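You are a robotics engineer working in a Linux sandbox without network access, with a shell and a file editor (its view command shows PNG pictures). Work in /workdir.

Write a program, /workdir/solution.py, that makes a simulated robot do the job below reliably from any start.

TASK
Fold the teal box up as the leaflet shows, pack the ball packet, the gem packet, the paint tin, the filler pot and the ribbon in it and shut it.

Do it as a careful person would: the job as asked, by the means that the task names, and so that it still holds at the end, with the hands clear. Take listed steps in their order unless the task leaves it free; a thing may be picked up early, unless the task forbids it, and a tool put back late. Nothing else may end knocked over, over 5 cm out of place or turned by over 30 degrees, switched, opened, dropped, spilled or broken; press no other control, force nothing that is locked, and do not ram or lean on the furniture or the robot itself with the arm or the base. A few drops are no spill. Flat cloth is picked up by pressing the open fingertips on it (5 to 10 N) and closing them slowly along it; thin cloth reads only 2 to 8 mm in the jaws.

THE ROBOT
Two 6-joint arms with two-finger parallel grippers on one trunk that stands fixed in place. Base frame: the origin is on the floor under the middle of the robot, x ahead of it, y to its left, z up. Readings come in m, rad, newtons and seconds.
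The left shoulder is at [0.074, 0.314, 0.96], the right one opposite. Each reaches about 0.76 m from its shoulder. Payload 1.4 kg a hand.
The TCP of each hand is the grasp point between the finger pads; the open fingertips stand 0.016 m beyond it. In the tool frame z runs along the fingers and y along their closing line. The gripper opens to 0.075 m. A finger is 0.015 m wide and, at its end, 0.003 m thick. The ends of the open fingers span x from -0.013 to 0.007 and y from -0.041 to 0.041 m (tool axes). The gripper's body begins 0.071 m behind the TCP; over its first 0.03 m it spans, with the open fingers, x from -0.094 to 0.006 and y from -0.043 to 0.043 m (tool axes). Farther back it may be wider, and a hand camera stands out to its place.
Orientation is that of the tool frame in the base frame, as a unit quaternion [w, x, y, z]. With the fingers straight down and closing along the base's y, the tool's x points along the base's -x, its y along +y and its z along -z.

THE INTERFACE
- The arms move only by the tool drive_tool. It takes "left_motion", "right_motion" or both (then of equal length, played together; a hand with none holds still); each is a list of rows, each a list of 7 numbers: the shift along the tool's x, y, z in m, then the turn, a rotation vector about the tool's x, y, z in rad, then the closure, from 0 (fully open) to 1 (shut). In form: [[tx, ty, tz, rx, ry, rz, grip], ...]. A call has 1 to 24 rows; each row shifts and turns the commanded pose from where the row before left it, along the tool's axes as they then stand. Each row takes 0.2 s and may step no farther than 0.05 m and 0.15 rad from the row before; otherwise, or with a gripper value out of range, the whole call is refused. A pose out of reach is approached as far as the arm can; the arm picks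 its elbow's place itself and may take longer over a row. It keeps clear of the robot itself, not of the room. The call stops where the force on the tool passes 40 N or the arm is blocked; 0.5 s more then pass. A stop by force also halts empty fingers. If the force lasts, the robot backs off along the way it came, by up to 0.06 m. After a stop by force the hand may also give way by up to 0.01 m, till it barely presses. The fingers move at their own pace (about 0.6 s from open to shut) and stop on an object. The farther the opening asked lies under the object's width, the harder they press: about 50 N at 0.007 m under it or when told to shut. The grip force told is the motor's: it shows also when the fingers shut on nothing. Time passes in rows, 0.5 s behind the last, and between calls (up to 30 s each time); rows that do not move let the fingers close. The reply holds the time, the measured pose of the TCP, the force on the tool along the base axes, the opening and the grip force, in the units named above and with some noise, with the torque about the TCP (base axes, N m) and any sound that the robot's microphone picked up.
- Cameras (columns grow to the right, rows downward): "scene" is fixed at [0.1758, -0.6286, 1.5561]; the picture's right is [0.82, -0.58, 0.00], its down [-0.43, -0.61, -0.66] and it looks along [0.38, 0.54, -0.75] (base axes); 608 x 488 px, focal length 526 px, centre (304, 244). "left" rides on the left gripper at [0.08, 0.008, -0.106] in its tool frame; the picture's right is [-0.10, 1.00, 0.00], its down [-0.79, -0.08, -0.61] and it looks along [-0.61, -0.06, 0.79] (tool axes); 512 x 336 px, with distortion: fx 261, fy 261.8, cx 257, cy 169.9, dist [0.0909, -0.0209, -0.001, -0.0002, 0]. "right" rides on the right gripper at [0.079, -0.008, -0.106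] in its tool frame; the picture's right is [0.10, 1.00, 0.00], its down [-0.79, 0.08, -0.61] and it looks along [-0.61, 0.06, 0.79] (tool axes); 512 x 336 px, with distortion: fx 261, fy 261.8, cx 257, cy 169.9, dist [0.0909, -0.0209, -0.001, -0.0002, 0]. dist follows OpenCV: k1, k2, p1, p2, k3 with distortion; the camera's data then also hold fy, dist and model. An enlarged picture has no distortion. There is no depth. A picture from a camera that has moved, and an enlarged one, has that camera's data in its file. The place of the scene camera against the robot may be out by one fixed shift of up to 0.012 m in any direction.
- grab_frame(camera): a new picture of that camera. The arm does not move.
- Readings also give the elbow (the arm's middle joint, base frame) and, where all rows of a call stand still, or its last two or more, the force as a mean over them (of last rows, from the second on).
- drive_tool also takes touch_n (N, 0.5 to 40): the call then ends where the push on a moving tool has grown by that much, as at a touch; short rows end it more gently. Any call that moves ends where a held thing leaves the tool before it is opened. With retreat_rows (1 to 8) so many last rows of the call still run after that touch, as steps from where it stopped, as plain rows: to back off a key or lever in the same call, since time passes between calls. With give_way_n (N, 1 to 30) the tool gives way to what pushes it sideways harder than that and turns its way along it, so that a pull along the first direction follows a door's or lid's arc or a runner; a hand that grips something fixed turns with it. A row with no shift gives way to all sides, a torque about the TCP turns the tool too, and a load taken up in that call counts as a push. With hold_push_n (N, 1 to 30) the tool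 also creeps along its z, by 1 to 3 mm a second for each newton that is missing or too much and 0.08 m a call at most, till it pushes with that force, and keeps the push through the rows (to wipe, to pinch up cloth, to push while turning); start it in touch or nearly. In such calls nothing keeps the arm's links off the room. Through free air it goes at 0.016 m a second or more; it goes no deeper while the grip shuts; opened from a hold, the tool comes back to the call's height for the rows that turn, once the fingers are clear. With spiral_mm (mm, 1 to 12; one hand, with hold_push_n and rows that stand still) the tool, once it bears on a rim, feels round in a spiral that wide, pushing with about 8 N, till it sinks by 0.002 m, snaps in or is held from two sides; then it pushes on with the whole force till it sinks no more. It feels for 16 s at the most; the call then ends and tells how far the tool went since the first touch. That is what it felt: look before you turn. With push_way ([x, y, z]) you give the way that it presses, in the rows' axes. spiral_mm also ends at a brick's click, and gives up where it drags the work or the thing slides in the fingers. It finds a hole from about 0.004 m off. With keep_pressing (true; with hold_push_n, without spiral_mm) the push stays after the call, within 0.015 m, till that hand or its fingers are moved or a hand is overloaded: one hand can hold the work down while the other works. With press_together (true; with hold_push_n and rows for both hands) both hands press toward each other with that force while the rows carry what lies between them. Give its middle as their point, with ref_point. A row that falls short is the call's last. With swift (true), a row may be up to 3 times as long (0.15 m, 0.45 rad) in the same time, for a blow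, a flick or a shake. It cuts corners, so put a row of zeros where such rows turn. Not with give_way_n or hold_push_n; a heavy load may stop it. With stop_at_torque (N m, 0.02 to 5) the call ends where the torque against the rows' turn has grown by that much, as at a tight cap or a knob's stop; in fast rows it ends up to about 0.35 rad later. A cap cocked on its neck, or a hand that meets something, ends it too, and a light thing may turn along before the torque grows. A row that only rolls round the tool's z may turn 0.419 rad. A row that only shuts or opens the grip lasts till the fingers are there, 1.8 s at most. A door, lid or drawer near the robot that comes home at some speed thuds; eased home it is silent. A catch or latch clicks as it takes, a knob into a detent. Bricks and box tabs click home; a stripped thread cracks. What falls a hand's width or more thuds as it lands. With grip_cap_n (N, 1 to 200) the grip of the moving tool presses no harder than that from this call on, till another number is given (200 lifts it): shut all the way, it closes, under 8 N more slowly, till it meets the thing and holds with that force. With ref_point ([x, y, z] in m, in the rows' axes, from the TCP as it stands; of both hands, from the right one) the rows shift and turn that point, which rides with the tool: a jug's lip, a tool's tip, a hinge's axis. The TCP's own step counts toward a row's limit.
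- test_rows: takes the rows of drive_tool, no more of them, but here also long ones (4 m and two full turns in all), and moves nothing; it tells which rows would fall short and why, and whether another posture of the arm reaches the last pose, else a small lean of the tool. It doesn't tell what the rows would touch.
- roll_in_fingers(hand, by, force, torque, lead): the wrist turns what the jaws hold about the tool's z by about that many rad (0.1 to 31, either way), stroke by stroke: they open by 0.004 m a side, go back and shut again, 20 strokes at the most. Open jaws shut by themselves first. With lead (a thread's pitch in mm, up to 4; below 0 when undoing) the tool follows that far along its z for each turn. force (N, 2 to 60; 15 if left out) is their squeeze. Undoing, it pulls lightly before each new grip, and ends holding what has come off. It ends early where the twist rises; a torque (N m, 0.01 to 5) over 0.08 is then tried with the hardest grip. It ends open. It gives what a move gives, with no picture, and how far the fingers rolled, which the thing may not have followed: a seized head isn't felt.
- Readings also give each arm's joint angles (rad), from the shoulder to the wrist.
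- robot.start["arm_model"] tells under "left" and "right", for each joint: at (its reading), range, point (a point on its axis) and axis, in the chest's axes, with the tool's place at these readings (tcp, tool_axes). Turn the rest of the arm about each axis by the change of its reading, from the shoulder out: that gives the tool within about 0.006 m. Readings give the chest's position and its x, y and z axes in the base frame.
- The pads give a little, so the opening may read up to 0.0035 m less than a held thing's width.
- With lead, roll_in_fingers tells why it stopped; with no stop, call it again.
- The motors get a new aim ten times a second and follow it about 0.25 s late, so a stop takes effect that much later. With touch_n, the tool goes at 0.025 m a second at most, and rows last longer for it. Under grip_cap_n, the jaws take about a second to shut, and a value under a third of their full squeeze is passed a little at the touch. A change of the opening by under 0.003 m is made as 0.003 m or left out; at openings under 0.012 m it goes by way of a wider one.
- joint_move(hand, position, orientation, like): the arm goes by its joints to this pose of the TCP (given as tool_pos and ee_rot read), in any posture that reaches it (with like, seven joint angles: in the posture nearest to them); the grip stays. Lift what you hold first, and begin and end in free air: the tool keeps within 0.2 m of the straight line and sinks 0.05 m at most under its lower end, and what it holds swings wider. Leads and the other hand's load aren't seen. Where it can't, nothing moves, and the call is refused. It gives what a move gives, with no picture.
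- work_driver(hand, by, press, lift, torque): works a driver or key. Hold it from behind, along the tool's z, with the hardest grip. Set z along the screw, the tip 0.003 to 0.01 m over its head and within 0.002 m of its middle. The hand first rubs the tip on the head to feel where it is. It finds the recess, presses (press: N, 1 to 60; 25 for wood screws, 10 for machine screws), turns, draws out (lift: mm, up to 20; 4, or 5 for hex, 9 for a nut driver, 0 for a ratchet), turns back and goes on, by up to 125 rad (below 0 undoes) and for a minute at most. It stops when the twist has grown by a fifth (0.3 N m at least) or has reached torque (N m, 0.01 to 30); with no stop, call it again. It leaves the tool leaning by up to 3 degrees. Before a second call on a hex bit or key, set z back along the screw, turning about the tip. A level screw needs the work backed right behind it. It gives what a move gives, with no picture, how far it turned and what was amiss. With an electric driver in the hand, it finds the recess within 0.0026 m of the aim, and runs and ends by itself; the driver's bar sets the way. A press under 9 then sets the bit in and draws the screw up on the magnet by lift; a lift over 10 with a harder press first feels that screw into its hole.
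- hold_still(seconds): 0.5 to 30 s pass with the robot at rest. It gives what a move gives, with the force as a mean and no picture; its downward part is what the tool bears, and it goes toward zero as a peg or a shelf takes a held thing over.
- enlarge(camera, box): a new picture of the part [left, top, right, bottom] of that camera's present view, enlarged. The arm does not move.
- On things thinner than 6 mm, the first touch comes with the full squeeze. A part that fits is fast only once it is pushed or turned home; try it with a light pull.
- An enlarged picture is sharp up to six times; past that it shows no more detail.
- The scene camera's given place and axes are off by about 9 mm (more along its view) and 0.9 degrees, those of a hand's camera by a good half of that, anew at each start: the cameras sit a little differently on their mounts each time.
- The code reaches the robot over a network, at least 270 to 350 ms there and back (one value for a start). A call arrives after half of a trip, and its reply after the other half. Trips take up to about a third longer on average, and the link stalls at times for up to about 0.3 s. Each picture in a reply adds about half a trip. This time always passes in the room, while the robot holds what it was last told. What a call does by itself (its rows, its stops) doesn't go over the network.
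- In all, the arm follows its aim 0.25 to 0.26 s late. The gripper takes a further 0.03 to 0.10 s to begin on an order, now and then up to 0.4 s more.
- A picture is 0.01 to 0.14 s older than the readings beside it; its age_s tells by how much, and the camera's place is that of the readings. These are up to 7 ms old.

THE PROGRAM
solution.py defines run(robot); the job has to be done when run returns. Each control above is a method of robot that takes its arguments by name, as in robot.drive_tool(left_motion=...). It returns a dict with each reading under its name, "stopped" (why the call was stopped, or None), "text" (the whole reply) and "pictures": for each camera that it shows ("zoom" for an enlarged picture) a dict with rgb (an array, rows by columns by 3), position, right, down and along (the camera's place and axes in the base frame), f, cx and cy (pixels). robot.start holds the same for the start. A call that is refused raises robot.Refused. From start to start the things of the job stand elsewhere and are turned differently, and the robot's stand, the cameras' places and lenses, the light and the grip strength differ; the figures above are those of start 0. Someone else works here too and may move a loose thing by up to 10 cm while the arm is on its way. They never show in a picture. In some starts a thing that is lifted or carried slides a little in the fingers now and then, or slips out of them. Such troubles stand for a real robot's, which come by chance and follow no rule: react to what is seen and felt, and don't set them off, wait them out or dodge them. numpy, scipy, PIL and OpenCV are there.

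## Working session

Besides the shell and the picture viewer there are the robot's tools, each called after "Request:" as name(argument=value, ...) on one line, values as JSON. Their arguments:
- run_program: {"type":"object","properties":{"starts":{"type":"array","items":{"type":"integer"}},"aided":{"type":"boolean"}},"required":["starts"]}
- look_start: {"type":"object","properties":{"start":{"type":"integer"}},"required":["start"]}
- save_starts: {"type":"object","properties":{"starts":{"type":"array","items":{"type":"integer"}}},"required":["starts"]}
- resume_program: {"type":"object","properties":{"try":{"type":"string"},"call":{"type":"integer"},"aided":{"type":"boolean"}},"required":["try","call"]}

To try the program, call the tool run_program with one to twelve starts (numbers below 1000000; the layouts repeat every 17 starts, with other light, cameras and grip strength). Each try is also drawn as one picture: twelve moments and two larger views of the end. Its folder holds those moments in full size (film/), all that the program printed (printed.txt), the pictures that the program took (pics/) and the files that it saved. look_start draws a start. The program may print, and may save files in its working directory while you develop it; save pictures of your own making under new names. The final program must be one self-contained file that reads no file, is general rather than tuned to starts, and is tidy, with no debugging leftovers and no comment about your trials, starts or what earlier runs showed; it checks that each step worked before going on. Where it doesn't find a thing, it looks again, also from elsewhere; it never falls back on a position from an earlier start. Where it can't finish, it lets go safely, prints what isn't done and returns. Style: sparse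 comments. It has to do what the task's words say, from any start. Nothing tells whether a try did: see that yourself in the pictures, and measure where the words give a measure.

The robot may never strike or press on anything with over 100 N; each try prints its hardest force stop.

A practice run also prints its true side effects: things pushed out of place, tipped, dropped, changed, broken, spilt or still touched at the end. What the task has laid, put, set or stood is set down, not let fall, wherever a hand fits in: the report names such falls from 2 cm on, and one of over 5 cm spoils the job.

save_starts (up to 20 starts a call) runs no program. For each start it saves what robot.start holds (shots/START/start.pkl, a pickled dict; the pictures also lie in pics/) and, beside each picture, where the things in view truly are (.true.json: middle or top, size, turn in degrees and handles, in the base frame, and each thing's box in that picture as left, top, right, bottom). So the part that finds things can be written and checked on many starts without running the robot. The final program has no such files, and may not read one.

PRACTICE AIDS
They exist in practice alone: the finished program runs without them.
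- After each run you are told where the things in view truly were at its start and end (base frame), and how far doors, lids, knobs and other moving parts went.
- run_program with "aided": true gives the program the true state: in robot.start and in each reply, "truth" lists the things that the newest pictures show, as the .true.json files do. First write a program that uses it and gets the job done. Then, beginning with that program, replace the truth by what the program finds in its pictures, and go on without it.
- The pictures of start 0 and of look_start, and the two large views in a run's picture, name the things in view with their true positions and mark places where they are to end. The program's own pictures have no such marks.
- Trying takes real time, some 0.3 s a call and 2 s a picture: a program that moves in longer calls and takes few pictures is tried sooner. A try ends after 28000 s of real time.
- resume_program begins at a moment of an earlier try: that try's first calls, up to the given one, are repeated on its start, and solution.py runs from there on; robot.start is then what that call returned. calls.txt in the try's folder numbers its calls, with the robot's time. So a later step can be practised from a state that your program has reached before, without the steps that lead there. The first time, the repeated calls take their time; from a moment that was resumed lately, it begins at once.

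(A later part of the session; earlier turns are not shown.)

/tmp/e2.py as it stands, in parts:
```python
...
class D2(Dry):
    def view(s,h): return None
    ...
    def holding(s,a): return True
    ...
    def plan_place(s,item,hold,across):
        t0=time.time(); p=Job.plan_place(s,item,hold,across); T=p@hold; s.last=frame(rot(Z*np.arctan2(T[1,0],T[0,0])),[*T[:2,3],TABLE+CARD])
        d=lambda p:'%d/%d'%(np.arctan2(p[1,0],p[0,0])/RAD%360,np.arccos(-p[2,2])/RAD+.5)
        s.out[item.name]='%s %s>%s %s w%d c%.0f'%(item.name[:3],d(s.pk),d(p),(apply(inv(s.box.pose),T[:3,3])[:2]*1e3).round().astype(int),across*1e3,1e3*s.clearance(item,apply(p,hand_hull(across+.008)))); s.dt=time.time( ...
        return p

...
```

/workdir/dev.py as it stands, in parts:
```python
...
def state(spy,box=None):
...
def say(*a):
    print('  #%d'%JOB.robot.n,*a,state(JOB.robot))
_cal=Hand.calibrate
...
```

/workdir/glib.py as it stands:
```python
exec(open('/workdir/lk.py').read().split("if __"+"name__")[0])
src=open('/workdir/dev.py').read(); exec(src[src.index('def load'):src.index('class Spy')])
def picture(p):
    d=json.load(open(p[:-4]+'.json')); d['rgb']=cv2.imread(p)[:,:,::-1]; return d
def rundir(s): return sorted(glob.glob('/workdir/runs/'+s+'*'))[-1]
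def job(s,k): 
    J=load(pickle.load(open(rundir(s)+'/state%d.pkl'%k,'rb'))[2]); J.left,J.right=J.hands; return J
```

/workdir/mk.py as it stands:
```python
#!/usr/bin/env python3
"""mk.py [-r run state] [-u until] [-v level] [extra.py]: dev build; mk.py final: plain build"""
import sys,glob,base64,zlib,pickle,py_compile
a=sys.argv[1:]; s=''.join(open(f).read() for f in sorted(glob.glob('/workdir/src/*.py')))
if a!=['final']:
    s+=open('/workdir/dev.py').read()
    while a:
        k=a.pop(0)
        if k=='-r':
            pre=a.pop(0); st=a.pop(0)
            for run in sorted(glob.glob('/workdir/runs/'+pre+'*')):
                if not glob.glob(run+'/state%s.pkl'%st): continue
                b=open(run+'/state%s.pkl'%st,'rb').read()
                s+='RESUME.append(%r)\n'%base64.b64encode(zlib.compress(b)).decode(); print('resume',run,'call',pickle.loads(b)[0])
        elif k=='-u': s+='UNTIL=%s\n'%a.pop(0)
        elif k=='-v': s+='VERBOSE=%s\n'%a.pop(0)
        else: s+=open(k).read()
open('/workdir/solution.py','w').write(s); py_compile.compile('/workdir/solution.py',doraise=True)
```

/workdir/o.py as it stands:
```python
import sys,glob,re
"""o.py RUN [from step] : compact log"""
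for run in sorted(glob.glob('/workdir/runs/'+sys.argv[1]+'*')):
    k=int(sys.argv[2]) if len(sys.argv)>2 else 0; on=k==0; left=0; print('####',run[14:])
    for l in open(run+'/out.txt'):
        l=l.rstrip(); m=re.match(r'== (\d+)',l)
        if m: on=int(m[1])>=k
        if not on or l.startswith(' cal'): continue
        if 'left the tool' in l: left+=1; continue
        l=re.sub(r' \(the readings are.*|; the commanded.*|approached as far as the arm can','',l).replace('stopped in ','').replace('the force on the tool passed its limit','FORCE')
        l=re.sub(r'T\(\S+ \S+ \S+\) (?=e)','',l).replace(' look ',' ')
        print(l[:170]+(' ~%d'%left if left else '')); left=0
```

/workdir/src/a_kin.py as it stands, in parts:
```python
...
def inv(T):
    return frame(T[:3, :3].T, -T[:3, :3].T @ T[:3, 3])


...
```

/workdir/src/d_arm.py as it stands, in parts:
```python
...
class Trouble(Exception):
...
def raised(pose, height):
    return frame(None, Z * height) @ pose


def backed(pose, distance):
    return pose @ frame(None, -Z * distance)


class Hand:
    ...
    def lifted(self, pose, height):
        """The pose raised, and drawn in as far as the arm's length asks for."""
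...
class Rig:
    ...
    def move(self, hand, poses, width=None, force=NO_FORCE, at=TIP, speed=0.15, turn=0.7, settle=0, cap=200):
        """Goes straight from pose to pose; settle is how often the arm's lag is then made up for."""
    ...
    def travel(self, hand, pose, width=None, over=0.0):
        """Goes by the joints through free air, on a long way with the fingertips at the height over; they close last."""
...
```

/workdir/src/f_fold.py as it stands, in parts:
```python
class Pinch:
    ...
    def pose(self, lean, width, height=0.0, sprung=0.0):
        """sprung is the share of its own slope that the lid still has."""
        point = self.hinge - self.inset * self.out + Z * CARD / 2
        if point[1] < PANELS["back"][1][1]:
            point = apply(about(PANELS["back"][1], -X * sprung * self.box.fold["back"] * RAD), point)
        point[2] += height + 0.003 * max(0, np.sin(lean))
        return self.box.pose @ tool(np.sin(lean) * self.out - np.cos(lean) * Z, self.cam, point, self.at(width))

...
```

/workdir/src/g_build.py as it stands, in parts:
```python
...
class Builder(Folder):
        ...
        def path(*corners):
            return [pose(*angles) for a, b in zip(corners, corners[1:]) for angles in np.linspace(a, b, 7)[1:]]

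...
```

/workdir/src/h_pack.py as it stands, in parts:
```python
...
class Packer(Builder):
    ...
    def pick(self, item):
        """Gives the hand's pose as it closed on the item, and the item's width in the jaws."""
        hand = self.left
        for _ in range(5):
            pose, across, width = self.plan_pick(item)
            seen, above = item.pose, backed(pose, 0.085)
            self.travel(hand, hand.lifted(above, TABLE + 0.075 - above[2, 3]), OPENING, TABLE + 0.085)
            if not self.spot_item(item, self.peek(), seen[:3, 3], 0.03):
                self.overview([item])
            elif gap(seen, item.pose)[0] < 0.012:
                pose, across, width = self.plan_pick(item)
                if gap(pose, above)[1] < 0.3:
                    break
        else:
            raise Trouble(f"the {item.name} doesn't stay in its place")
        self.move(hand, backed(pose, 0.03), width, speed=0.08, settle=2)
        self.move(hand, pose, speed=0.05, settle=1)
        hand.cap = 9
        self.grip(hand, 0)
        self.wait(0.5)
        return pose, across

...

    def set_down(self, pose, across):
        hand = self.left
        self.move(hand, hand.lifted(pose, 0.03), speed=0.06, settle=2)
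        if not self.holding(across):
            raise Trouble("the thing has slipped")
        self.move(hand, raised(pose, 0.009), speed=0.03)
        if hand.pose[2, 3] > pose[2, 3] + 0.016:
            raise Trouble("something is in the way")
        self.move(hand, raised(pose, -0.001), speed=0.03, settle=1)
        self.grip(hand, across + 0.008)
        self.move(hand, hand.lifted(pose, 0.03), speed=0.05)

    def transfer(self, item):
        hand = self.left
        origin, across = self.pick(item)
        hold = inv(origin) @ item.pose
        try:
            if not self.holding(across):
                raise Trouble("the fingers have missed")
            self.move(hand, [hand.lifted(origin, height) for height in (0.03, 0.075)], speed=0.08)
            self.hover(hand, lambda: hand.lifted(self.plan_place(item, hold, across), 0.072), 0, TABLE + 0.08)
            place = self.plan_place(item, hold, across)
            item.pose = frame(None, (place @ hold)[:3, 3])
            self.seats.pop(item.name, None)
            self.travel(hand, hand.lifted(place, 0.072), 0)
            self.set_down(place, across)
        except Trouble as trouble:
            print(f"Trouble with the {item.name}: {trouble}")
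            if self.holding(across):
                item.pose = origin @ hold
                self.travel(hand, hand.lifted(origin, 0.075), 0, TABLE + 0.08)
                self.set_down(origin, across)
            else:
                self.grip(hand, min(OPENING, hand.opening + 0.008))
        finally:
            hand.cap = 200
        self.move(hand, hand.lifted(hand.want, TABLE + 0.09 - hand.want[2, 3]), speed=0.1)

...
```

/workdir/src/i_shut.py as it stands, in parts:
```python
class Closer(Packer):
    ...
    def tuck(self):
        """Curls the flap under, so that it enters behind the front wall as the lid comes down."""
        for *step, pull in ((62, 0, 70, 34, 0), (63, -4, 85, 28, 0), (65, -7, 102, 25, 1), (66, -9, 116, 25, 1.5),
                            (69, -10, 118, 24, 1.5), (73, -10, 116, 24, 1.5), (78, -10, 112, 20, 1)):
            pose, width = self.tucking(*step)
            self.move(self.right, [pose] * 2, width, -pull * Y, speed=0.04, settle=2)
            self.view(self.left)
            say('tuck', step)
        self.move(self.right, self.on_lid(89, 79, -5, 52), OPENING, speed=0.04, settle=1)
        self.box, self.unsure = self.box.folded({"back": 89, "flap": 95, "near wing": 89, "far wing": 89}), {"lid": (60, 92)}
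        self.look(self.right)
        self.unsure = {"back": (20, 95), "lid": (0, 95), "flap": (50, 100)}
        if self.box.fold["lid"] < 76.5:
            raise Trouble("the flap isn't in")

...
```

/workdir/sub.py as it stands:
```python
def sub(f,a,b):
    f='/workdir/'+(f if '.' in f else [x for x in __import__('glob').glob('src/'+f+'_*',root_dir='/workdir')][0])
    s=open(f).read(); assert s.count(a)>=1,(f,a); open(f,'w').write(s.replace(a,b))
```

```bash
cd /workdir && python3 o.py 073 | cut -c1-220 | sed 's/T(.*front 90 top 82 inner 97//' | tail -18; python3 /tmp/tk.py 073 846 876 | grep -v "^(\|edge" | paste - - | cut -c1-190
```

```text
 #838 r n250 0.82 e(2 -11 -1.2 z0.4) back 24/? lid -1/-0 flap 60/61 nw 87/91
  #838 prop  flap 61 near 89 nbe 88 nw 91 far 89
 #841 r n190 0.90 e(-0 -10 -1.2 z0.4) nw 87/91
  #846 swung 8  lid 60 flap 61 near 89 nw 91 ffe 90 fw 87
  #850 tuck [62, 0, 70, 34]  lid 63 flap 65 near 89 nw 91 ffe 90 fw 87
  #854 tuck [63, -4, 85, 28]  lid 67 flap 74 near 89 nw 91 ffe 90 fw 87
  #858 tuck [65, -7, 102, 25]  lid 70 flap 87 near 89 nw 91 ffe 90 fw 87
  #862 tuck [66, -9, 116, 25]  lid 72 flap 97 near 89 nw 90 ffe 90 fw 87
  #866 tuck [69, -10, 118, 24]  lid 73 flap 98 near 89 nw 90 ffe 90 fw 87
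  #870 tuck [73, -10, 116, 24]  lid 78 flap 100 near 89 nw 90 ffe 90 fw 87
  #874 tuck [78, -10, 112, 20]  lid 83 flap 96 nw 90 far 89 ffe 90 fw 88
 #877 r n69 0.93 e(1 -10 -1.4 z0.8) lid 83/84
  #879 press (89, 81, 10, 52) -0.001762398973799706  lid 84 flap 92 near 89 nw 90 far 89 fw 88
  #881 press (89, 86, 15, 52) -3.0006853465214256e-05  lid 88 flap 91 near 89 nw 90 far 89 fw 88
  #883 press (90, 90, 15, 52) 0.0005567697694579543  lid 92 flap 88 near 89 nw 90 far 89 fw 88
  #885 press (90, 92, 15, 52) -0.0005429158590234406  lid 94 flap 86 near 90 nw 90 far 90 fw 88
 #891 r n70 0.96 e(0 -12 -1.6 z0.2) lid 89/94 flap 89/85
== end #896 t=1862 T(0.383 -0.027 3) back 88 nbe 90 fbe 90
846 drive front [  4.2  96.8 122.8] rear [  4.3  22.  116.6] tilt 5 w75.0 0N [-3.1 -4.4 -1.2]	      {'flap': 60.7, 'lid': 59.8}
847 drive front [ 12.   85.4 111.8] rear [ 11.6  17.4 111. ] tilt 1 w68.0 0N [3.9 4.6 2.2]	      {'flap': 62.2, 'lid': 61.8}
848 drive front [ 12.7  84.6 109.7] rear [ 12.8  16.6 109.4] tilt 0 w68.0 0N [-2.5 -2.1  0.7]	      {'flap': 63.3, 'lid': 62.4}
849 drive front [ 13.4  83.3 109. ] rear [ 13.5  15.3 108.8] tilt 0 w68.0 0N [3.1 3.6 1.1]	      {'flap': 65.0, 'lid': 63.0}
      {'flap': 65.0, 'lid': 63.0}	851 drive front [ 14.1  74.2 109.9] rear [ 14.4  19.1 112.9] tilt -3 w55.2 0N [-2.3 -1.6  0.1]
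      {'flap': 74.5, 'lid': 64.6}	852 drive front [ 14.7  73.5 106.5] rear [ 14.7  18.5 110.3] tilt -4 w55.2 0N [-6.8 -5.8 -0.5]
      {'flap': 74.5, 'lid': 67.2}	853 drive front [ 14.1  73.8 107.1] rear [ 14.3  18.7 111.2] tilt -4 w55.2 0N [-5.7 -4.5 -0.1]
      {'flap': 73.8, 'lid': 67.3}	      {'flap': 73.8, 'lid': 67.4}
855 drive front [ 14.6  65.2 104.9] rear [ 14.5  17.4 110.9] tilt -7 w48.2 1N [-2.4 -2.4  1.2]	      {'flap': 85.9, 'lid': 69.3}
856 drive front [ 14.   66.1 102.4] rear [ 13.9  18.3 108.5] tilt -7 w48.2 1N [-6.1 -4.2 -0.3]	      {'flap': 86.7, 'lid': 69.9}
857 drive front [ 14.8  66.5 100.8] rear [ 14.7  18.7 106.8] tilt -7 w48.2 1N [1.8 1.8 1.8]	      {'flap': 86.7, 'lid': 70.5}
      {'flap': 86.7, 'lid': 70.5}	859 drive front [14.5 63.3 98.8] rear [ 14.7  19.3 105.2] tilt -8 w44.5 1N [-2.7  0.5  1. ]
      {'flap': 94.3, 'lid': 71.3}	860 drive front [14.5 63.  96.8] rear [ 14.6  19.  103.7] tilt -9 w44.5 1N [0.9 3.5 1.9]
      {'flap': 96.0, 'lid': 71.9}	861 drive front [14.3 62.5 96.2] rear [ 14.2  18.5 103.2] tilt -9 w44.5 1N [-6.6 -3.4 -0.3]
      {'flap': 96.7, 'lid': 71.9}	      {'flap': 96.7, 'lid': 71.9}
863 drive front [14.3 63.2 92.1] rear [14.2 19.4 99.8] tilt -10 w44.5 1N [-5.1 -0.8  1.6]	      {'flap': 98.2, 'lid': 73.1}
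864 drive front [14.3 63.4 91.7] rear [14.2 19.6 99.3] tilt -10 w44.5 2N [2.2 5.7 3.1]	      {'flap': 98.5, 'lid': 73.4}
865 drive front [14.4 63.2 91.4] rear [14.2 19.4 99.1] tilt -10 w44.5 2N [-3.   1.2  1.7]	      {'flap': 98.5, 'lid': 73.4}
      {'flap': 98.5, 'lid': 73.4}	867 drive front [14.8 65.6 80.8] rear [14.8 15.4 89.9] tilt -10 w51.0 2N [-0.2  5.1  2.5]
      {'flap': 99.8, 'lid': 76.6}	868 drive front [14.7 66.5 78.8] rear [14.7 16.3 87.7] tilt -10 w51.0 2N [2.2 5.2 2.7]
      {'flap': 99.5, 'lid': 77.7}	869 drive front [14.7 66.3 78.7] rear [14.7 16.1 87.6] tilt -10 w51.0 2N [2.4 6.  2.2]
      {'flap': 99.5, 'lid': 77.7}	      {'flap': 99.5, 'lid': 77.7}
871 drive front [14.6 68.  73.1] rear [14.6 17.7 81.9] tilt -10 w51.0 1N [-0.8  2.1  1.9]	      {'flap': 98.3, 'lid': 80.0}
872 drive front [14.6 68.6 71.6] rear [14.7 18.4 80.4] tilt -10 w51.0 2N [0.  3.5 2.2]	      {'flap': 97.5, 'lid': 80.8}
873 drive front [14.8 69.2 67.4] rear [14.5 19.  76.3] tilt -10 w51.0 2N [-5.1 -2.7  0.7]	      {'flap': 96.4, 'lid': 82.6}
      {'flap': 96.1, 'lid': 82.6}	875 drive front [ 2.6 77.8 57.7] rear [ 2.6  3.8 69.9] tilt -9 w75.0 1N [-3.7 -3.   0.7]
      {'flap': 92.1, 'lid': 84.2}	876 drive front [ 0.1 91.3 65.6] rear [-0.1 16.6 72.9] tilt -6 w75.0 0N [ 5.9  6.6 -0.4]
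      {'flap': 92.1, 'lid': 84.2}	231 0.86 True [(88, np.False_), (66, np.True_), (77, np.True_)]
151 0.73 True [(88, np.False_), (70, np.True_), (93, np.False_)]	150 0.74 True [(88, np.False_), (71, np.True_), (109, np.False_)]
149 0.74 True [(88, np.False_), (73, np.True_), (122, np.False_)]	149 0.76 True [(88, np.False_), (78, np.False_), (122, np.False_)]
137 0.77 True [(87, np.False_), (84, np.False_), (89, np.False_)]	
```

```bash
cd /workdir && python3 - <<'E'
import sys; sys.path.insert(0,'.')
from sub import sub
sub('h','''        self.move(hand, backed(pose, 0.03), width, speed=0.08, settle=2)
''','''        self.plan_place(item, inv(pose) @ item.pose, across)
        self.move(hand, backed(pose, 0.03), width, speed=0.08, settle=2)
''')
sub('h','''    def set_down(self, pose, across):
        hand = self.left
        self.move(hand, hand.lifted(pose, 0.03), speed=0.06, settle=2)
        if not self.holding(across):
            raise Trouble("the thing has slipped")
        self.move(hand, raised(pose, 0.009), speed=0.03)
        if hand.pose[2, 3] > pose[2, 3] + 0.016:
            raise Trouble("something is in the way")
        self.move(hand, raised(pose, -0.001), speed=0.03, settle=1)
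''','''    def lower(self, pose):
        self.move(self.left, self.left.lifted(pose, 0.03), speed=0.06, settle=2)
        self.move(self.left, raised(pose, 0.009), speed=0.03)

    def set_down(self, pose, across):
        hand = self.left
        self.move(hand, raised(pose, -0.001), speed=0.03, settle=1)
''')
sub('h','''            self.travel(hand, hand.lifted(place, 0.072), 0)
            self.set_down(place, across)
''','''            self.travel(hand, hand.lifted(place, 0.072), 0)
            if not self.holding(across):
                raise Trouble("it has slipped")
            self.lower(place)
            if hand.pose[2, 3] > place[2, 3] + 0.016:
                raise Trouble("something is in the way")
            self.set_down(place, across)
''')
sub('h','''                self.set_down(origin, across)
''','''                self.lower(origin)
                self.set_down(origin, across)
''')
sub('h','''            self.move(hand, [hand.lifted(origin, height) for height in (0.03, 0.075)], speed=0.08)
''','''            self.move(hand, [hand.lifted(origin, height) for height in (0.03, 0.075)], speed=0.08)
            if not self.holding(across):
                raise Trouble("it has slipped")
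''')
sub('i','''            self.view(self.left)
''','')
sub('dev.py',"    print('  #%d'%JOB.robot.n,*a,state(JOB.robot))","    print('  #%d'%JOB.robot.n,*[round(x,4) if isinstance(x,float) else x for x in a],re.sub(r' (front 90|near 89|far 89|nfe 90|ffe 90|near 90|far 90)','',state(JOB.robot)))")
E
python3 /tmp/e2.py "((7,(.39,-.03)),)" 2>&1 | tail -3; ./mk.py
```

```text
7 (0.39, -0.03) 1.1s bal 250/18>180/17 [38 26] w40 c7 | gem 250/18>180/17 [-42  -4] w34 c11 | pai 160/18>90/17 [-30  41] w45 c5 | fil 175/18>90/24 [-23 -51] w48 c8 | rib 175/18>59/10 [ 26 -23] w44 c5
    shutting lid/l/steady 0.01 J4+
```

Request:
run_program(starts=[17,18,19,20,22,23,25,26,28,29,31,33], aided=true)

```text
start 17: the program ran to its end; ended at 863 s after 341 calls; force stops 0; side effects: kit box on the floor; picture: runs/074_start17/film.png
truly, at the start (base frame, m): teal box middle [0.507, -0.121, 0.741], turned 179.0 degrees; ball packet middle [0.527, 0.318, 0.758], turned 34.0 degrees; teal box inside top [0.507, -0.123, 0.743], turned 179.0 degrees; gem packet middle [0.605, 0.275, 0.757], turned 34.0 degrees; paint tin middle [0.586, 0.161, 0.758], turned 34.0 degrees; filler pot middle [0.652, 0.206, 0.758], turned 34.0 degrees; ribbon middle [0.539, 0.23, 0.757], turned 34.0 degrees; teal box right front ear middle [0.401, -0.007, 0.741], turned to -0.0 degrees (shut 90.0, open 0.0); teal box right side middle [0.399, -0.119, 0.741], turned to -0.0 degrees (shut 90.0, open 0.0); teal box right back ear middle [0.397, -0.232, 0.741], turned to 0.0 degrees (shut 90.0, open 0.0); teal box front wall middle [0.509, -0.008, 0.741], turned to -0.0 degrees (shut 90.0, open 0.0); teal box wall top middle [0.509, 0.022, 0.741], turned to -0.0 degrees (shut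 90.0, open 0.0); teal box inner wall middle [0.51, 0.051, 0.741], turned to -0.0 degrees (shut 90.0, open 0.0); supplies board middle [0.565, 0.262, 0.758], turned 34.0 degrees; teal box back wall middle [0.505, -0.235, 0.741], turned to -0.0 degrees (shut 90.0, open 0.0); teal box right lid wing middle [0.405, -0.344, 0.741], turned to 0.0 degrees (shut 90.0, open 0.0)
truly, at the end (base frame, m): teal box middle [0.353, -0.259, 0.041], turned -4.0 degrees; ball packet middle [0.527, 0.318, 0.758], turned 34.0 degrees; teal box inside top [0.353, -0.26, 0.04], turned -4.0 degrees; gem packet middle [0.605, 0.275, 0.757], turned 34.0 degrees; paint tin middle [0.586, 0.161, 0.758], turned 34.0 degrees; filler pot middle [0.652, 0.206, 0.758], turned 34.0 degrees; ribbon middle [0.539, 0.23, 0.757], turned 34.0 degrees; supplies board middle [0.565, 0.262, 0.758], turned 34.0 degrees
truly, parts that move: teal box right front ear turns from 90 (shut) to 0 (open) degrees: -0 at the start, -4.1 to -0 on the way, -0.8 at the end; teal box right side turns from 90 (shut) to 0 (open) degrees: -0 at the start, -0 to 136.6 on the way, 79.8 at the end; teal box right back ear turns from 90 (shut) to 0 (open) degrees: 0 at the start, -4.1 to 0 on the way, -0.8 at the end; teal box front wall turns from 90 (shut) to 0 (open) degrees: -0 at the start, -0 to 0.4 on the way, 0.1 at the end; teal box wall top turns from 90 (shut) to 0 (open) degrees: -0 at the start, -0.1 to -0 on the way, -0.1 at the end; teal box inner wall turns from 90 (shut) to 0 (open) degrees: -0 at the start, -0 to -0 on the way, -0 at the end; teal box back wall turns from 90 (shut) to 0 (open) degrees: -0 at the start, -0.3 to -0 on the way, -0 at the end; teal box right lid wing turns from 90 (shut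) to 0 (open) degrees: 0 at the start, 0 to 0 on the way, 0 at the end

start 18: the program ran to its end; ended at 1991 s after 905 calls; force stops 0; side effects: none; picture: runs/074_start18/film.png
truly, at the start (base frame, m): teal box middle [0.382, -0.198, 0.741], turned 170.0 degrees; ball packet middle [0.508, 0.204, 0.758], turned -39.0 degrees; teal box inside top [0.382, -0.2, 0.743], turned 170.0 degrees; gem packet middle [0.49, 0.117, 0.757], turned -39.0 degrees; paint tin middle [0.375, 0.102, 0.758], turned -39.0 degrees; filler pot middle [0.438, 0.052, 0.758], turned -39.0 degrees; ribbon middle [0.427, 0.167, 0.757], turned -39.0 degrees; teal box right front ear middle [0.294, -0.069, 0.741], turned to -0.0 degrees (shut 90.0, open 0.0); teal box right side middle [0.276, -0.18, 0.741], turned to -0.0 degrees (shut 90.0, open 0.0); teal box front wall middle [0.401, -0.087, 0.741], turned to -0.0 degrees (shut 90.0, open 0.0); teal box wall top middle [0.406, -0.057, 0.741], turned to -0.0 degrees (shut 90.0, open 0.0); teal box inner wall middle [0.411, -0.028, 0.741], turned to -0.0 degrees (shut 90.0, open 0.0); teal box right back ear middle [0.257, -0.291, 0.741], turned to 0.0 degrees (shut 90.0, open 0.0); teal box back wall middle [0.363, -0.31, 0.741], turned to -0.0 degrees (shut 90.0, open 0.0); teal box left front ear middle [0.507, -0.105, 0.741], turned to -0.0 degrees (shut 90.0, open 0.0); teal box left side middle [0.489, -0.216, 0.741], turned to -0.0 degrees (shut 90.0, open 0.0)
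truly, at the end (base frame, m): teal box middle [0.37, -0.159, 0.741], turned -178.0 degrees; teal box right back ear middle [0.32, -0.243, 0.768], turned to 89.5 degrees (shut 90.0, open 0.0); teal box back wall middle [0.372, -0.246, 0.768], turned to 87.6 degrees (shut 90.0, open 0.0); teal box lid middle [0.37, -0.166, 0.794], turned to 92.5 degrees (shut 90.0, open 0.0); teal box right lid wing middle [0.293, -0.164, 0.774], turned to 88.3 degrees (shut 90.0, open 0.0); teal box right side middle [0.289, -0.161, 0.768], turned to 90.2 degrees (shut 90.0, open 0.0); teal box left side middle [0.452, -0.157, 0.768], turned to 89.3 degrees (shut 90.0, open 0.0); supplies board middle [0.466, 0.151, 0.758], turned -39.0 degrees
truly, parts that move: teal box right front ear turns from 90 (shut) to 0 (open) degrees: -0 at the start, -9.8 to 131.1 on the way, 89.6 at the end; teal box right side turns from 90 (shut) to 0 (open) degrees: -0 at the start, -0 to 139.4 on the way, 90.2 at the end; teal box front wall turns from 90 (shut) to 0 (open) degrees: -0 at the start, -3.1 to 90.9 on the way, 89.5 at the end; teal box wall top turns from 90 (shut) to 0 (open) degrees: -0 at the start, -0.1 to 86.1 on the way, 81.4 at the end; teal box inner wall turns from 90 (shut) to 0 (open) degrees: -0 at the start, -0 to 108.4 on the way, 97.7 at the end; teal box right back ear turns from 90 (shut) to 0 (open) degrees: 0 at the start, -9.8 to 148.2 on the way, 89.5 at the end; teal box back wall turns from 90 (shut) to 0 (open) degrees: -0 at the start, -0.2 to 87.6 on the way, 87.6 at the end; teal box left front ear turns from 90 (shut) to 0 (open) degrees: -0 at the start, -21.8 to 131.5 on the way, 89.6 at the end

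start 19: the program ran to its end; ended at 1749 s after 810 calls; force stops 1, the hardest at 40 N; side effects: none; picture: runs/074_start19/film.png
truly, at the start (base frame, m): teal box middle [0.464, -0.191, 0.741], turned 162.0 degrees; ball packet middle [0.401, 0.279, 0.758], turned 47.0 degrees; teal box inside top [0.464, -0.192, 0.743], turned 162.0 degrees; gem packet middle [0.487, 0.253, 0.757], turned 47.0 degrees; paint tin middle [0.493, 0.138, 0.758], turned 47.0 degrees; filler pot middle [0.548, 0.197, 0.758], turned 47.0 degrees; ribbon middle [0.432, 0.195, 0.757], turned 47.0 degrees; teal box right side middle [0.361, -0.157, 0.741], turned to -0.0 degrees (shut 90.0, open 0.0); teal box right front ear middle [0.397, -0.05, 0.741], turned to -0.0 degrees (shut 90.0, open 0.0); teal box right back ear middle [0.326, -0.264, 0.741], turned to 0.0 degrees (shut 90.0, open 0.0); teal box front wall middle [0.499, -0.083, 0.741], turned to -0.0 degrees (shut 90.0, open 0.0); teal box wall top middle [0.509, -0.055, 0.741], turned to -0.0 degrees (shut 90.0, open 0.0); teal box inner wall middle [0.518, -0.027, 0.741], turned to -0.0 degrees (shut 90.0, open 0.0); teal box back wall middle [0.429, -0.299, 0.741], turned to -0.0 degrees (shut 90.0, open 0.0); teal box right lid wing middle [0.301, -0.374, 0.741], turned to 0.0 degrees (shut 90.0, open 0.0); supplies board middle [0.451, 0.232, 0.758], turned 47.0 degrees
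truly, at the end (base frame, m): teal box middle [0.404, -0.077, 0.741], turned -177.0 degrees; gem packet middle [0.363, -0.083, 0.752], turned 3.0 degrees; filler pot middle [0.385, -0.131, 0.753], turned -24.0 degrees; supplies board middle [0.451, 0.232, 0.758], turned 47.0 degrees; teal box back wall middle [0.408, -0.165, 0.768], turned to 87.8 degrees (shut 90.0, open 0.0)
truly, parts that move: teal box right side turns from 90 (shut) to 0 (open) degrees: -0 at the start, -0 to 131.6 on the way, 89.7 at the end; teal box right front ear turns from 90 (shut) to 0 (open) degrees: -0 at the start, -1.5 to 130.9 on the way, 89.6 at the end; teal box right back ear turns from 90 (shut) to 0 (open) degrees: 0 at the start, -0.7 to 148.4 on the way, 89.5 at the end; teal box front wall turns from 90 (shut) to 0 (open) degrees: -0 at the start, -5.4 to 90.5 on the way, 89.5 at the end; teal box wall top turns from 90 (shut) to 0 (open) degrees: -0 at the start, -0.1 to 96.8 on the way, 81.9 at the end; teal box inner wall turns from 90 (shut) to 0 (open) degrees: -0 at the start, -0 to 104.8 on the way, 97.2 at the end; teal box back wall turns from 90 (shut) to 0 (open) degrees: -0 at the start, -0.6 to 89.3 on the way, 87.8 at the end; teal box right lid wing turns from 90 (shut) to 0 (open) degrees: 0 at the start, 0 to 154 on the way, 90.4 at the end

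start 20: the program ran to its end; ended at 1837 s after 858 calls; force stops 0; side effects: none; picture: runs/074_start20/film.png
truly, at the start (base frame, m): teal box middle [0.424, -0.391, 0.741], turned 161.0 degrees; ball packet middle [0.439, 0.04, 0.758], turned 152.0 degrees; teal box inside top [0.424, -0.393, 0.743], turned 161.0 degrees; gem packet middle [0.441, 0.13, 0.757], turned 152.0 degrees; paint tin middle [0.551, 0.165, 0.758], turned 152.0 degrees; filler pot middle [0.48, 0.203, 0.758], turned 152.0 degrees; ribbon middle [0.512, 0.092, 0.757], turned 152.0 degrees; teal box right front ear middle [0.359, -0.25, 0.741], turned to -0.0 degrees (shut 90.0, open 0.0); teal box wall top middle [0.471, -0.256, 0.741], turned to -0.0 degrees (shut 90.0, open 0.0); teal box inner wall middle [0.48, -0.228, 0.741], turned to -0.0 degrees (shut 90.0, open 0.0); teal box front wall middle [0.461, -0.284, 0.741], turned to -0.0 degrees (shut 90.0, open 0.0); teal box right side middle [0.322, -0.356, 0.741], turned to -0.0 degrees (shut 90.0, open 0.0); teal box left front ear middle [0.563, -0.32, 0.741], turned to -0.0 degrees (shut 90.0, open 0.0); teal box right back ear middle [0.285, -0.462, 0.741], turned to 0.0 degrees (shut 90.0, open 0.0); teal box left side middle [0.526, -0.426, 0.741], turned to -0.0 degrees (shut 90.0, open 0.0); teal box back wall middle [0.387, -0.498, 0.741], turned to -0.0 degrees (shut 90.0, open 0.0)
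truly, at the end (base frame, m): teal box middle [0.369, -0.177, 0.741], turned 180.0 degrees; ball packet middle [0.405, -0.148, 0.753], turned -180.0 degrees; teal box inside top [0.369, -0.178, 0.743], turned 180.0 degrees; gem packet middle [0.328, -0.18, 0.752], turned 179.0 degrees; paint tin middle [0.339, -0.131, 0.753], turned 77.0 degrees; filler pot middle [0.348, -0.227, 0.753], turned 77.0 degrees; ribbon middle [0.396, -0.194, 0.752], turned 46.0 degrees; teal box lid flap middle [0.369, -0.352, 0.941], turned to 71.4 degrees (shut 90.0, open 0.0); teal box right lid wing middle [0.29, -0.318, 0.863], turned to 84.8 degrees (shut 90.0, open 0.0); teal box lid middle [0.369, -0.336, 0.851], turned to 25.0 degrees (shut 90.0, open 0.0); teal box left lid wing middle [0.452, -0.319, 0.862], turned to 74.0 degrees (shut 90.0, open 0.0); teal box right back ear middle [0.316, -0.261, 0.768], turned to 87.5 degrees (shut 90.0, open 0.0); teal box back wall middle [0.369, -0.283, 0.759], turned to 41.3 degrees (shut 90.0, open 0.0); teal box left back ear middle [0.422, -0.261, 0.769], turned to 88.0 degrees (shut 90.0, open 0.0); teal box right side middle [0.287, -0.177, 0.768], turned to 89.2 degrees (shut 90.0, open 0.0); teal box left side middle [0.451, -0.177, 0.768], turned to 88.7 degrees (shut 90.0, open 0.0)
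truly, parts that move: teal box right front ear turns from 90 (shut) to 0 (open) degrees: -0 at the start, -0.3 to 131 on the way, 89.6 at the end; teal box wall top turns from 90 (shut) to 0 (open) degrees: -0 at the start, -0.1 to 89.8 on the way, 81.5 at the end; teal box inner wall turns from 90 (shut) to 0 (open) degrees: -0 at the start, -0 to 110.8 on the way, 97.6 at the end; teal box front wall turns from 90 (shut) to 0 (open) degrees: -0 at the start, -2.8 to 90.7 on the way, 89.5 at the end; teal box right side turns from 90 (shut) to 0 (open) degrees: -0 at the start, -0 to 128.7 on the way, 89.2 at the end; teal box left front ear turns from 90 (shut) to 0 (open) degrees: -0 at the start, -23.8 to 130.5 on the way, 89.9 at the end; teal box right back ear turns from 90 (shut) to 0 (open) degrees: 0 at the start, 0 to 147.8 on the way, 87.5 at the end; teal box left side turns from 90 (shut) to 0 (open) degrees: -0 at the start, -0 to 146.5 on the way, 88.7 at the end

start 22: the program ran to its end; ended at 1885 s after 899 calls; force stops 1, the hardest at 40 N; side effects: none; picture: runs/074_start22/film.png
truly, at the start (base frame, m): teal box middle [0.358, -0.183, 0.741], turned 176.0 degrees; ball packet middle [0.39, 0.312, 0.758], turned 5.0 degrees; teal box inside top [0.358, -0.185, 0.743], turned 176.0 degrees; gem packet middle [0.437, 0.236, 0.757], turned 5.0 degrees; paint tin middle [0.365, 0.146, 0.758], turned 5.0 degrees; filler pot middle [0.444, 0.153, 0.758], turned 5.0 degrees; ribbon middle [0.357, 0.229, 0.757], turned 5.0 degrees; teal box front wall middle [0.365, -0.07, 0.741], turned to -0.0 degrees (shut 90.0, open 0.0); teal box wall top middle [0.367, -0.04, 0.741], turned to -0.0 degrees (shut 90.0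, open 0.0); teal box right front ear middle [0.258, -0.064, 0.741], turned to -0.0 degrees (shut 90.0, open 0.0); supplies board middle [0.396, 0.244, 0.758], turned 5.0 degrees; teal box inner wall middle [0.369, -0.011, 0.741], turned to -0.0 degrees (shut 90.0, open 0.0); teal box right side middle [0.25, -0.176, 0.741], turned to -0.0 degrees (shut 90.0, open 0.0); teal box left front ear middle [0.473, -0.077, 0.741], turned to -0.0 degrees (shut 90.0, open 0.0); teal box left side middle [0.466, -0.19, 0.741], turned to -0.0 degrees (shut 90.0, open 0.0); teal box back wall middle [0.351, -0.296, 0.741], turned to -0.0 degrees (shut 90.0, open 0.0)
truly, at the end (base frame, m): teal box middle [0.424, -0.003, 0.741], turned -150.0 degrees; ball packet middle [0.439, 0.043, 0.753], turned 31.0 degrees; teal box inside top [0.425, -0.005, 0.743], turned -150.0 degrees; gem packet middle [0.384, -0.023, 0.752], turned 37.0 degrees; paint tin middle [0.369, 0.017, 0.753], turned -26.0 degrees; filler pot middle [0.418, -0.049, 0.753], turned -45.0 degrees; ribbon middle [0.465, -0.017, 0.752], turned 67.0 degrees; supplies board middle [0.396, 0.245, 0.758], turned 5.0 degrees; teal box right lid wing middle [0.395, -0.108, 0.859], turned to 90.2 degrees (shut 90.0, open 0.0)
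truly, parts that move: teal box front wall turns from 90 (shut) to 0 (open) degrees: -0 at the start, -2.9 to 90.5 on the way, 89.5 at the end; teal box wall top turns from 90 (shut) to 0 (open) degrees: -0 at the start, -0.1 to 96.9 on the way, 91.1 at the end; teal box right front ear turns from 90 (shut) to 0 (open) degrees: -0 at the start, -10.6 to 130.6 on the way, 89.6 at the end; teal box inner wall turns from 90 (shut) to 0 (open) degrees: -0 at the start, -0 to 107.7 on the way, 88.1 at the end; teal box right side turns from 90 (shut) to 0 (open) degrees: -0 at the start, -0 to 139.7 on the way, 89.4 at the end; teal box left front ear turns from 90 (shut) to 0 (open) degrees: -0 at the start, -10.8 to 130.9 on the way, 89.6 at the end; teal box left side turns from 90 (shut) to 0 (open) degrees: -0 at the start, -0 to 141.4 on the way, 89.1 at the end; teal box back wall turns from 90 (shut) to 0 (open) degrees: -0 at the start, -1.5 to 89.3 on the way, 50.7 at the end

start 23: the program ran to its end; ended at 2063 s after 883 calls; force stops 1, the hardest at 41 N; side effects: kit board was pushed out of place; picture: runs/074_start23/film.png
truly, at the start (base frame, m): teal box middle [0.405, -0.108, 0.741], turned 152.0 degrees; ball packet middle [0.474, 0.279, 0.758], turned 75.0 degrees; teal box inside top [0.404, -0.11, 0.743], turned 152.0 degrees; gem packet middle [0.562, 0.296, 0.757], turned 75.0 degrees; paint tin middle [0.621, 0.198, 0.758], turned 75.0 degrees; filler pot middle [0.642, 0.275, 0.758], turned 75.0 degrees; ribbon middle [0.541, 0.219, 0.757], turned 75.0 degrees; teal box right side middle [0.309, -0.058, 0.741], turned to -0.0 degrees (shut 90.0, open 0.0); teal box right back ear middle [0.257, -0.158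, 0.741], turned to 0.0 degrees (shut 90.0, open 0.0); teal box back wall middle [0.353, -0.209, 0.741], turned to -0.0 degrees (shut 90.0, open 0.0); teal box right front ear middle [0.361, 0.042, 0.741], turned to -0.0 degrees (shut 90.0, open 0.0); teal box front wall middle [0.458, -0.008, 0.741], turned to -0.0 degrees (shut 90.0, open 0.0); teal box left side middle [0.501, -0.158, 0.741], turned to -0.0 degrees (shut 90.0, open 0.0); teal box wall top middle [0.471, 0.019, 0.741], turned to -0.0 degrees (shut 90.0, open 0.0); teal box right lid wing middle [0.215, -0.262, 0.741], turned to 0.0 degrees (shut 90.0, open 0.0); teal box left back ear middle [0.449, -0.258, 0.741], turned to 0.0 degrees (shut 90.0, open 0.0)
truly, at the end (base frame, m): teal box middle [0.433, 0.062, 0.741], turned 141.0 degrees; ball packet middle [0.45, 0.071, 0.753], turned -34.0 degrees; teal box inside top [0.431, 0.061, 0.743], turned 141.0 degrees; gem packet middle [0.386, 0.09, 0.752], turned -23.0 degrees; paint tin middle [0.408, 0.124, 0.753], turned -39.0 degrees; filler pot middle [0.384, 0.046, 0.753], turned -46.0 degrees; ribbon middle [0.432, 0.029, 0.752], turned -33.0 degrees; teal box left lid wing middle [0.396, -0.111, 0.847], turned to 75.4 degrees (shut 90.0, open 0.0); teal box lid flap middle [0.312, -0.084, 0.912], turned to 104.2 degrees (shut 90.0, open 0.0); teal box right side middle [0.369, 0.115, 0.768], turned to 88.9 degrees (shut 90.0, open 0.0); teal box lid middle [0.323, -0.071, 0.835], turned to 38.8 degrees (shut 90.0, open 0.0); teal box wall top middle [0.486, 0.127, 0.795], turned to 83.0 degrees (shut 90.0, open 0.0); teal box front wall middle [0.488, 0.13, 0.768], turned to 89.5 degrees (shut 90.0, open 0.0); teal box inner wall middle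 [0.483, 0.124, 0.769], turned to 96.1 degrees (shut 90.0, open 0.0)
truly, parts that move: teal box right side turns from 90 (shut) to 0 (open) degrees: -0 at the start, -0 to 134.2 on the way, 88.9 at the end; teal box right back ear turns from 90 (shut) to 0 (open) degrees: 0 at the start, -1.3 to 149 on the way, 87.6 at the end; teal box back wall turns from 90 (shut) to 0 (open) degrees: -0 at the start, -0.8 to 79.8 on the way, 23.6 at the end; teal box right front ear turns from 90 (shut) to 0 (open) degrees: -0 at the start, -2.9 to 130.3 on the way, 89.6 at the end; teal box front wall turns from 90 (shut) to 0 (open) degrees: -0 at the start, -3.6 to 90.5 on the way, 89.5 at the end; teal box left side turns from 90 (shut) to 0 (open) degrees: -0 at the start, -0 to 146.9 on the way, 88.9 at the end; teal box wall top turns from 90 (shut) to 0 (open) degrees: -0 at the start, -0.1 to 96.6 on the way, 83 at the end; teal box right lid wing turns from 90 (shut) to 0 (open) degrees: 0 at the start, 0 to 154 on the way, 76.3 at the end

start 25: the program ran to its end; ended at 1714 s after 818 calls; force stops 0; side effects: none; picture: runs/074_start25/film.png
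truly, at the start (base frame, m): teal box middle [0.463, -0.165, 0.741], turned -168.0 degrees; ball packet middle [0.442, 0.184, 0.758], turned 77.0 degrees; teal box inside top [0.463, -0.167, 0.743], turned -168.0 degrees; gem packet middle [0.528, 0.206, 0.757], turned 77.0 degrees; paint tin middle [0.592, 0.109, 0.758], turned 77.0 degrees; filler pot middle [0.609, 0.187, 0.758], turned 77.0 degrees; ribbon middle [0.511, 0.128, 0.757], turned 77.0 degrees; teal box right front ear middle [0.334, -0.078, 0.741], turned to -0.0 degrees (shut 90.0, open 0.0); teal box front wall middle [0.439, -0.055, 0.741], turned to -0.0 degrees (shut 90.0, open 0.0); teal box right side middle [0.357, -0.188, 0.741], turned to -0.0 degrees (shut 90.0, open 0.0); teal box wall top middle [0.433, -0.025, 0.741], turned to -0.0 degrees (shut 90.0, open 0.0); teal box inner wall middle [0.427, 0.003, 0.741], turned to -0.0 degrees (shut 90.0, open 0.0); teal box left front ear middle [0.545, -0.033, 0.741], turned to -0.0 degrees (shut 90.0, open 0.0); teal box right back ear middle [0.38, -0.298, 0.741], turned to 0.0 degrees (shut 90.0, open 0.0); teal box left side middle [0.569, -0.143, 0.741], turned to -0.0 degrees (shut 90.0, open 0.0); teal box back wall middle [0.486, -0.276, 0.741], turned to -0.0 degrees (shut 90.0, open 0.0)
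truly, at the end (base frame, m): teal box middle [0.388, -0.067, 0.741], turned 179.0 degrees; ball packet middle [0.429, -0.04, 0.753], turned 178.0 degrees; teal box inside top [0.388, -0.069, 0.743], turned 179.0 degrees; gem packet middle [0.349, -0.067, 0.752], turned -2.0 degrees; paint tin middle [0.361, -0.019, 0.753], turned 6.0 degrees; filler pot middle [0.367, -0.121, 0.753], turned 2.0 degrees; ribbon middle [0.418, -0.096, 0.752], turned 91.0 degrees; teal box right back ear middle [0.335, -0.149, 0.768], turned to 89.5 degrees (shut 90.0, open 0.0); teal box back wall middle [0.387, -0.155, 0.768], turned to 87.7 degrees (shut 90.0, open 0.0); teal box left back ear middle [0.439, -0.152, 0.768], turned to 89.5 degrees (shut 90.0, open 0.0); supplies board middle [0.508, 0.169, 0.758], turned 77.0 degrees
truly, parts that move: teal box right front ear turns from 90 (shut) to 0 (open) degrees: -0 at the start, -6.4 to 131.3 on the way, 89.6 at the end; teal box front wall turns from 90 (shut) to 0 (open) degrees: -0 at the start, -1.9 to 90.5 on the way, 89.5 at the end; teal box right side turns from 90 (shut) to 0 (open) degrees: -0 at the start, -0 to 137.7 on the way, 90.9 at the end; teal box wall top turns from 90 (shut) to 0 (open) degrees: -0 at the start, -0.1 to 97.4 on the way, 81.2 at the end; teal box inner wall turns from 90 (shut) to 0 (open) degrees: -0 at the start, -1.5 to 106.1 on the way, 98 at the end; teal box left front ear turns from 90 (shut) to 0 (open) degrees: -0 at the start, -20.8 to 130.7 on the way, 89.6 at the end; teal box right back ear turns from 90 (shut) to 0 (open) degrees: 0 at the start, -6.3 to 148.2 on the way, 89.5 at the end; teal box left side turns from 90 (shut) to 0 (open) degrees: -0 at the start, -0 to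 145.4 on the way, 88.8 at the end

start 26: the program ran to its end; ended at 1769 s after 856 calls; force stops 0; side effects: none; picture: runs/074_start26/film.png
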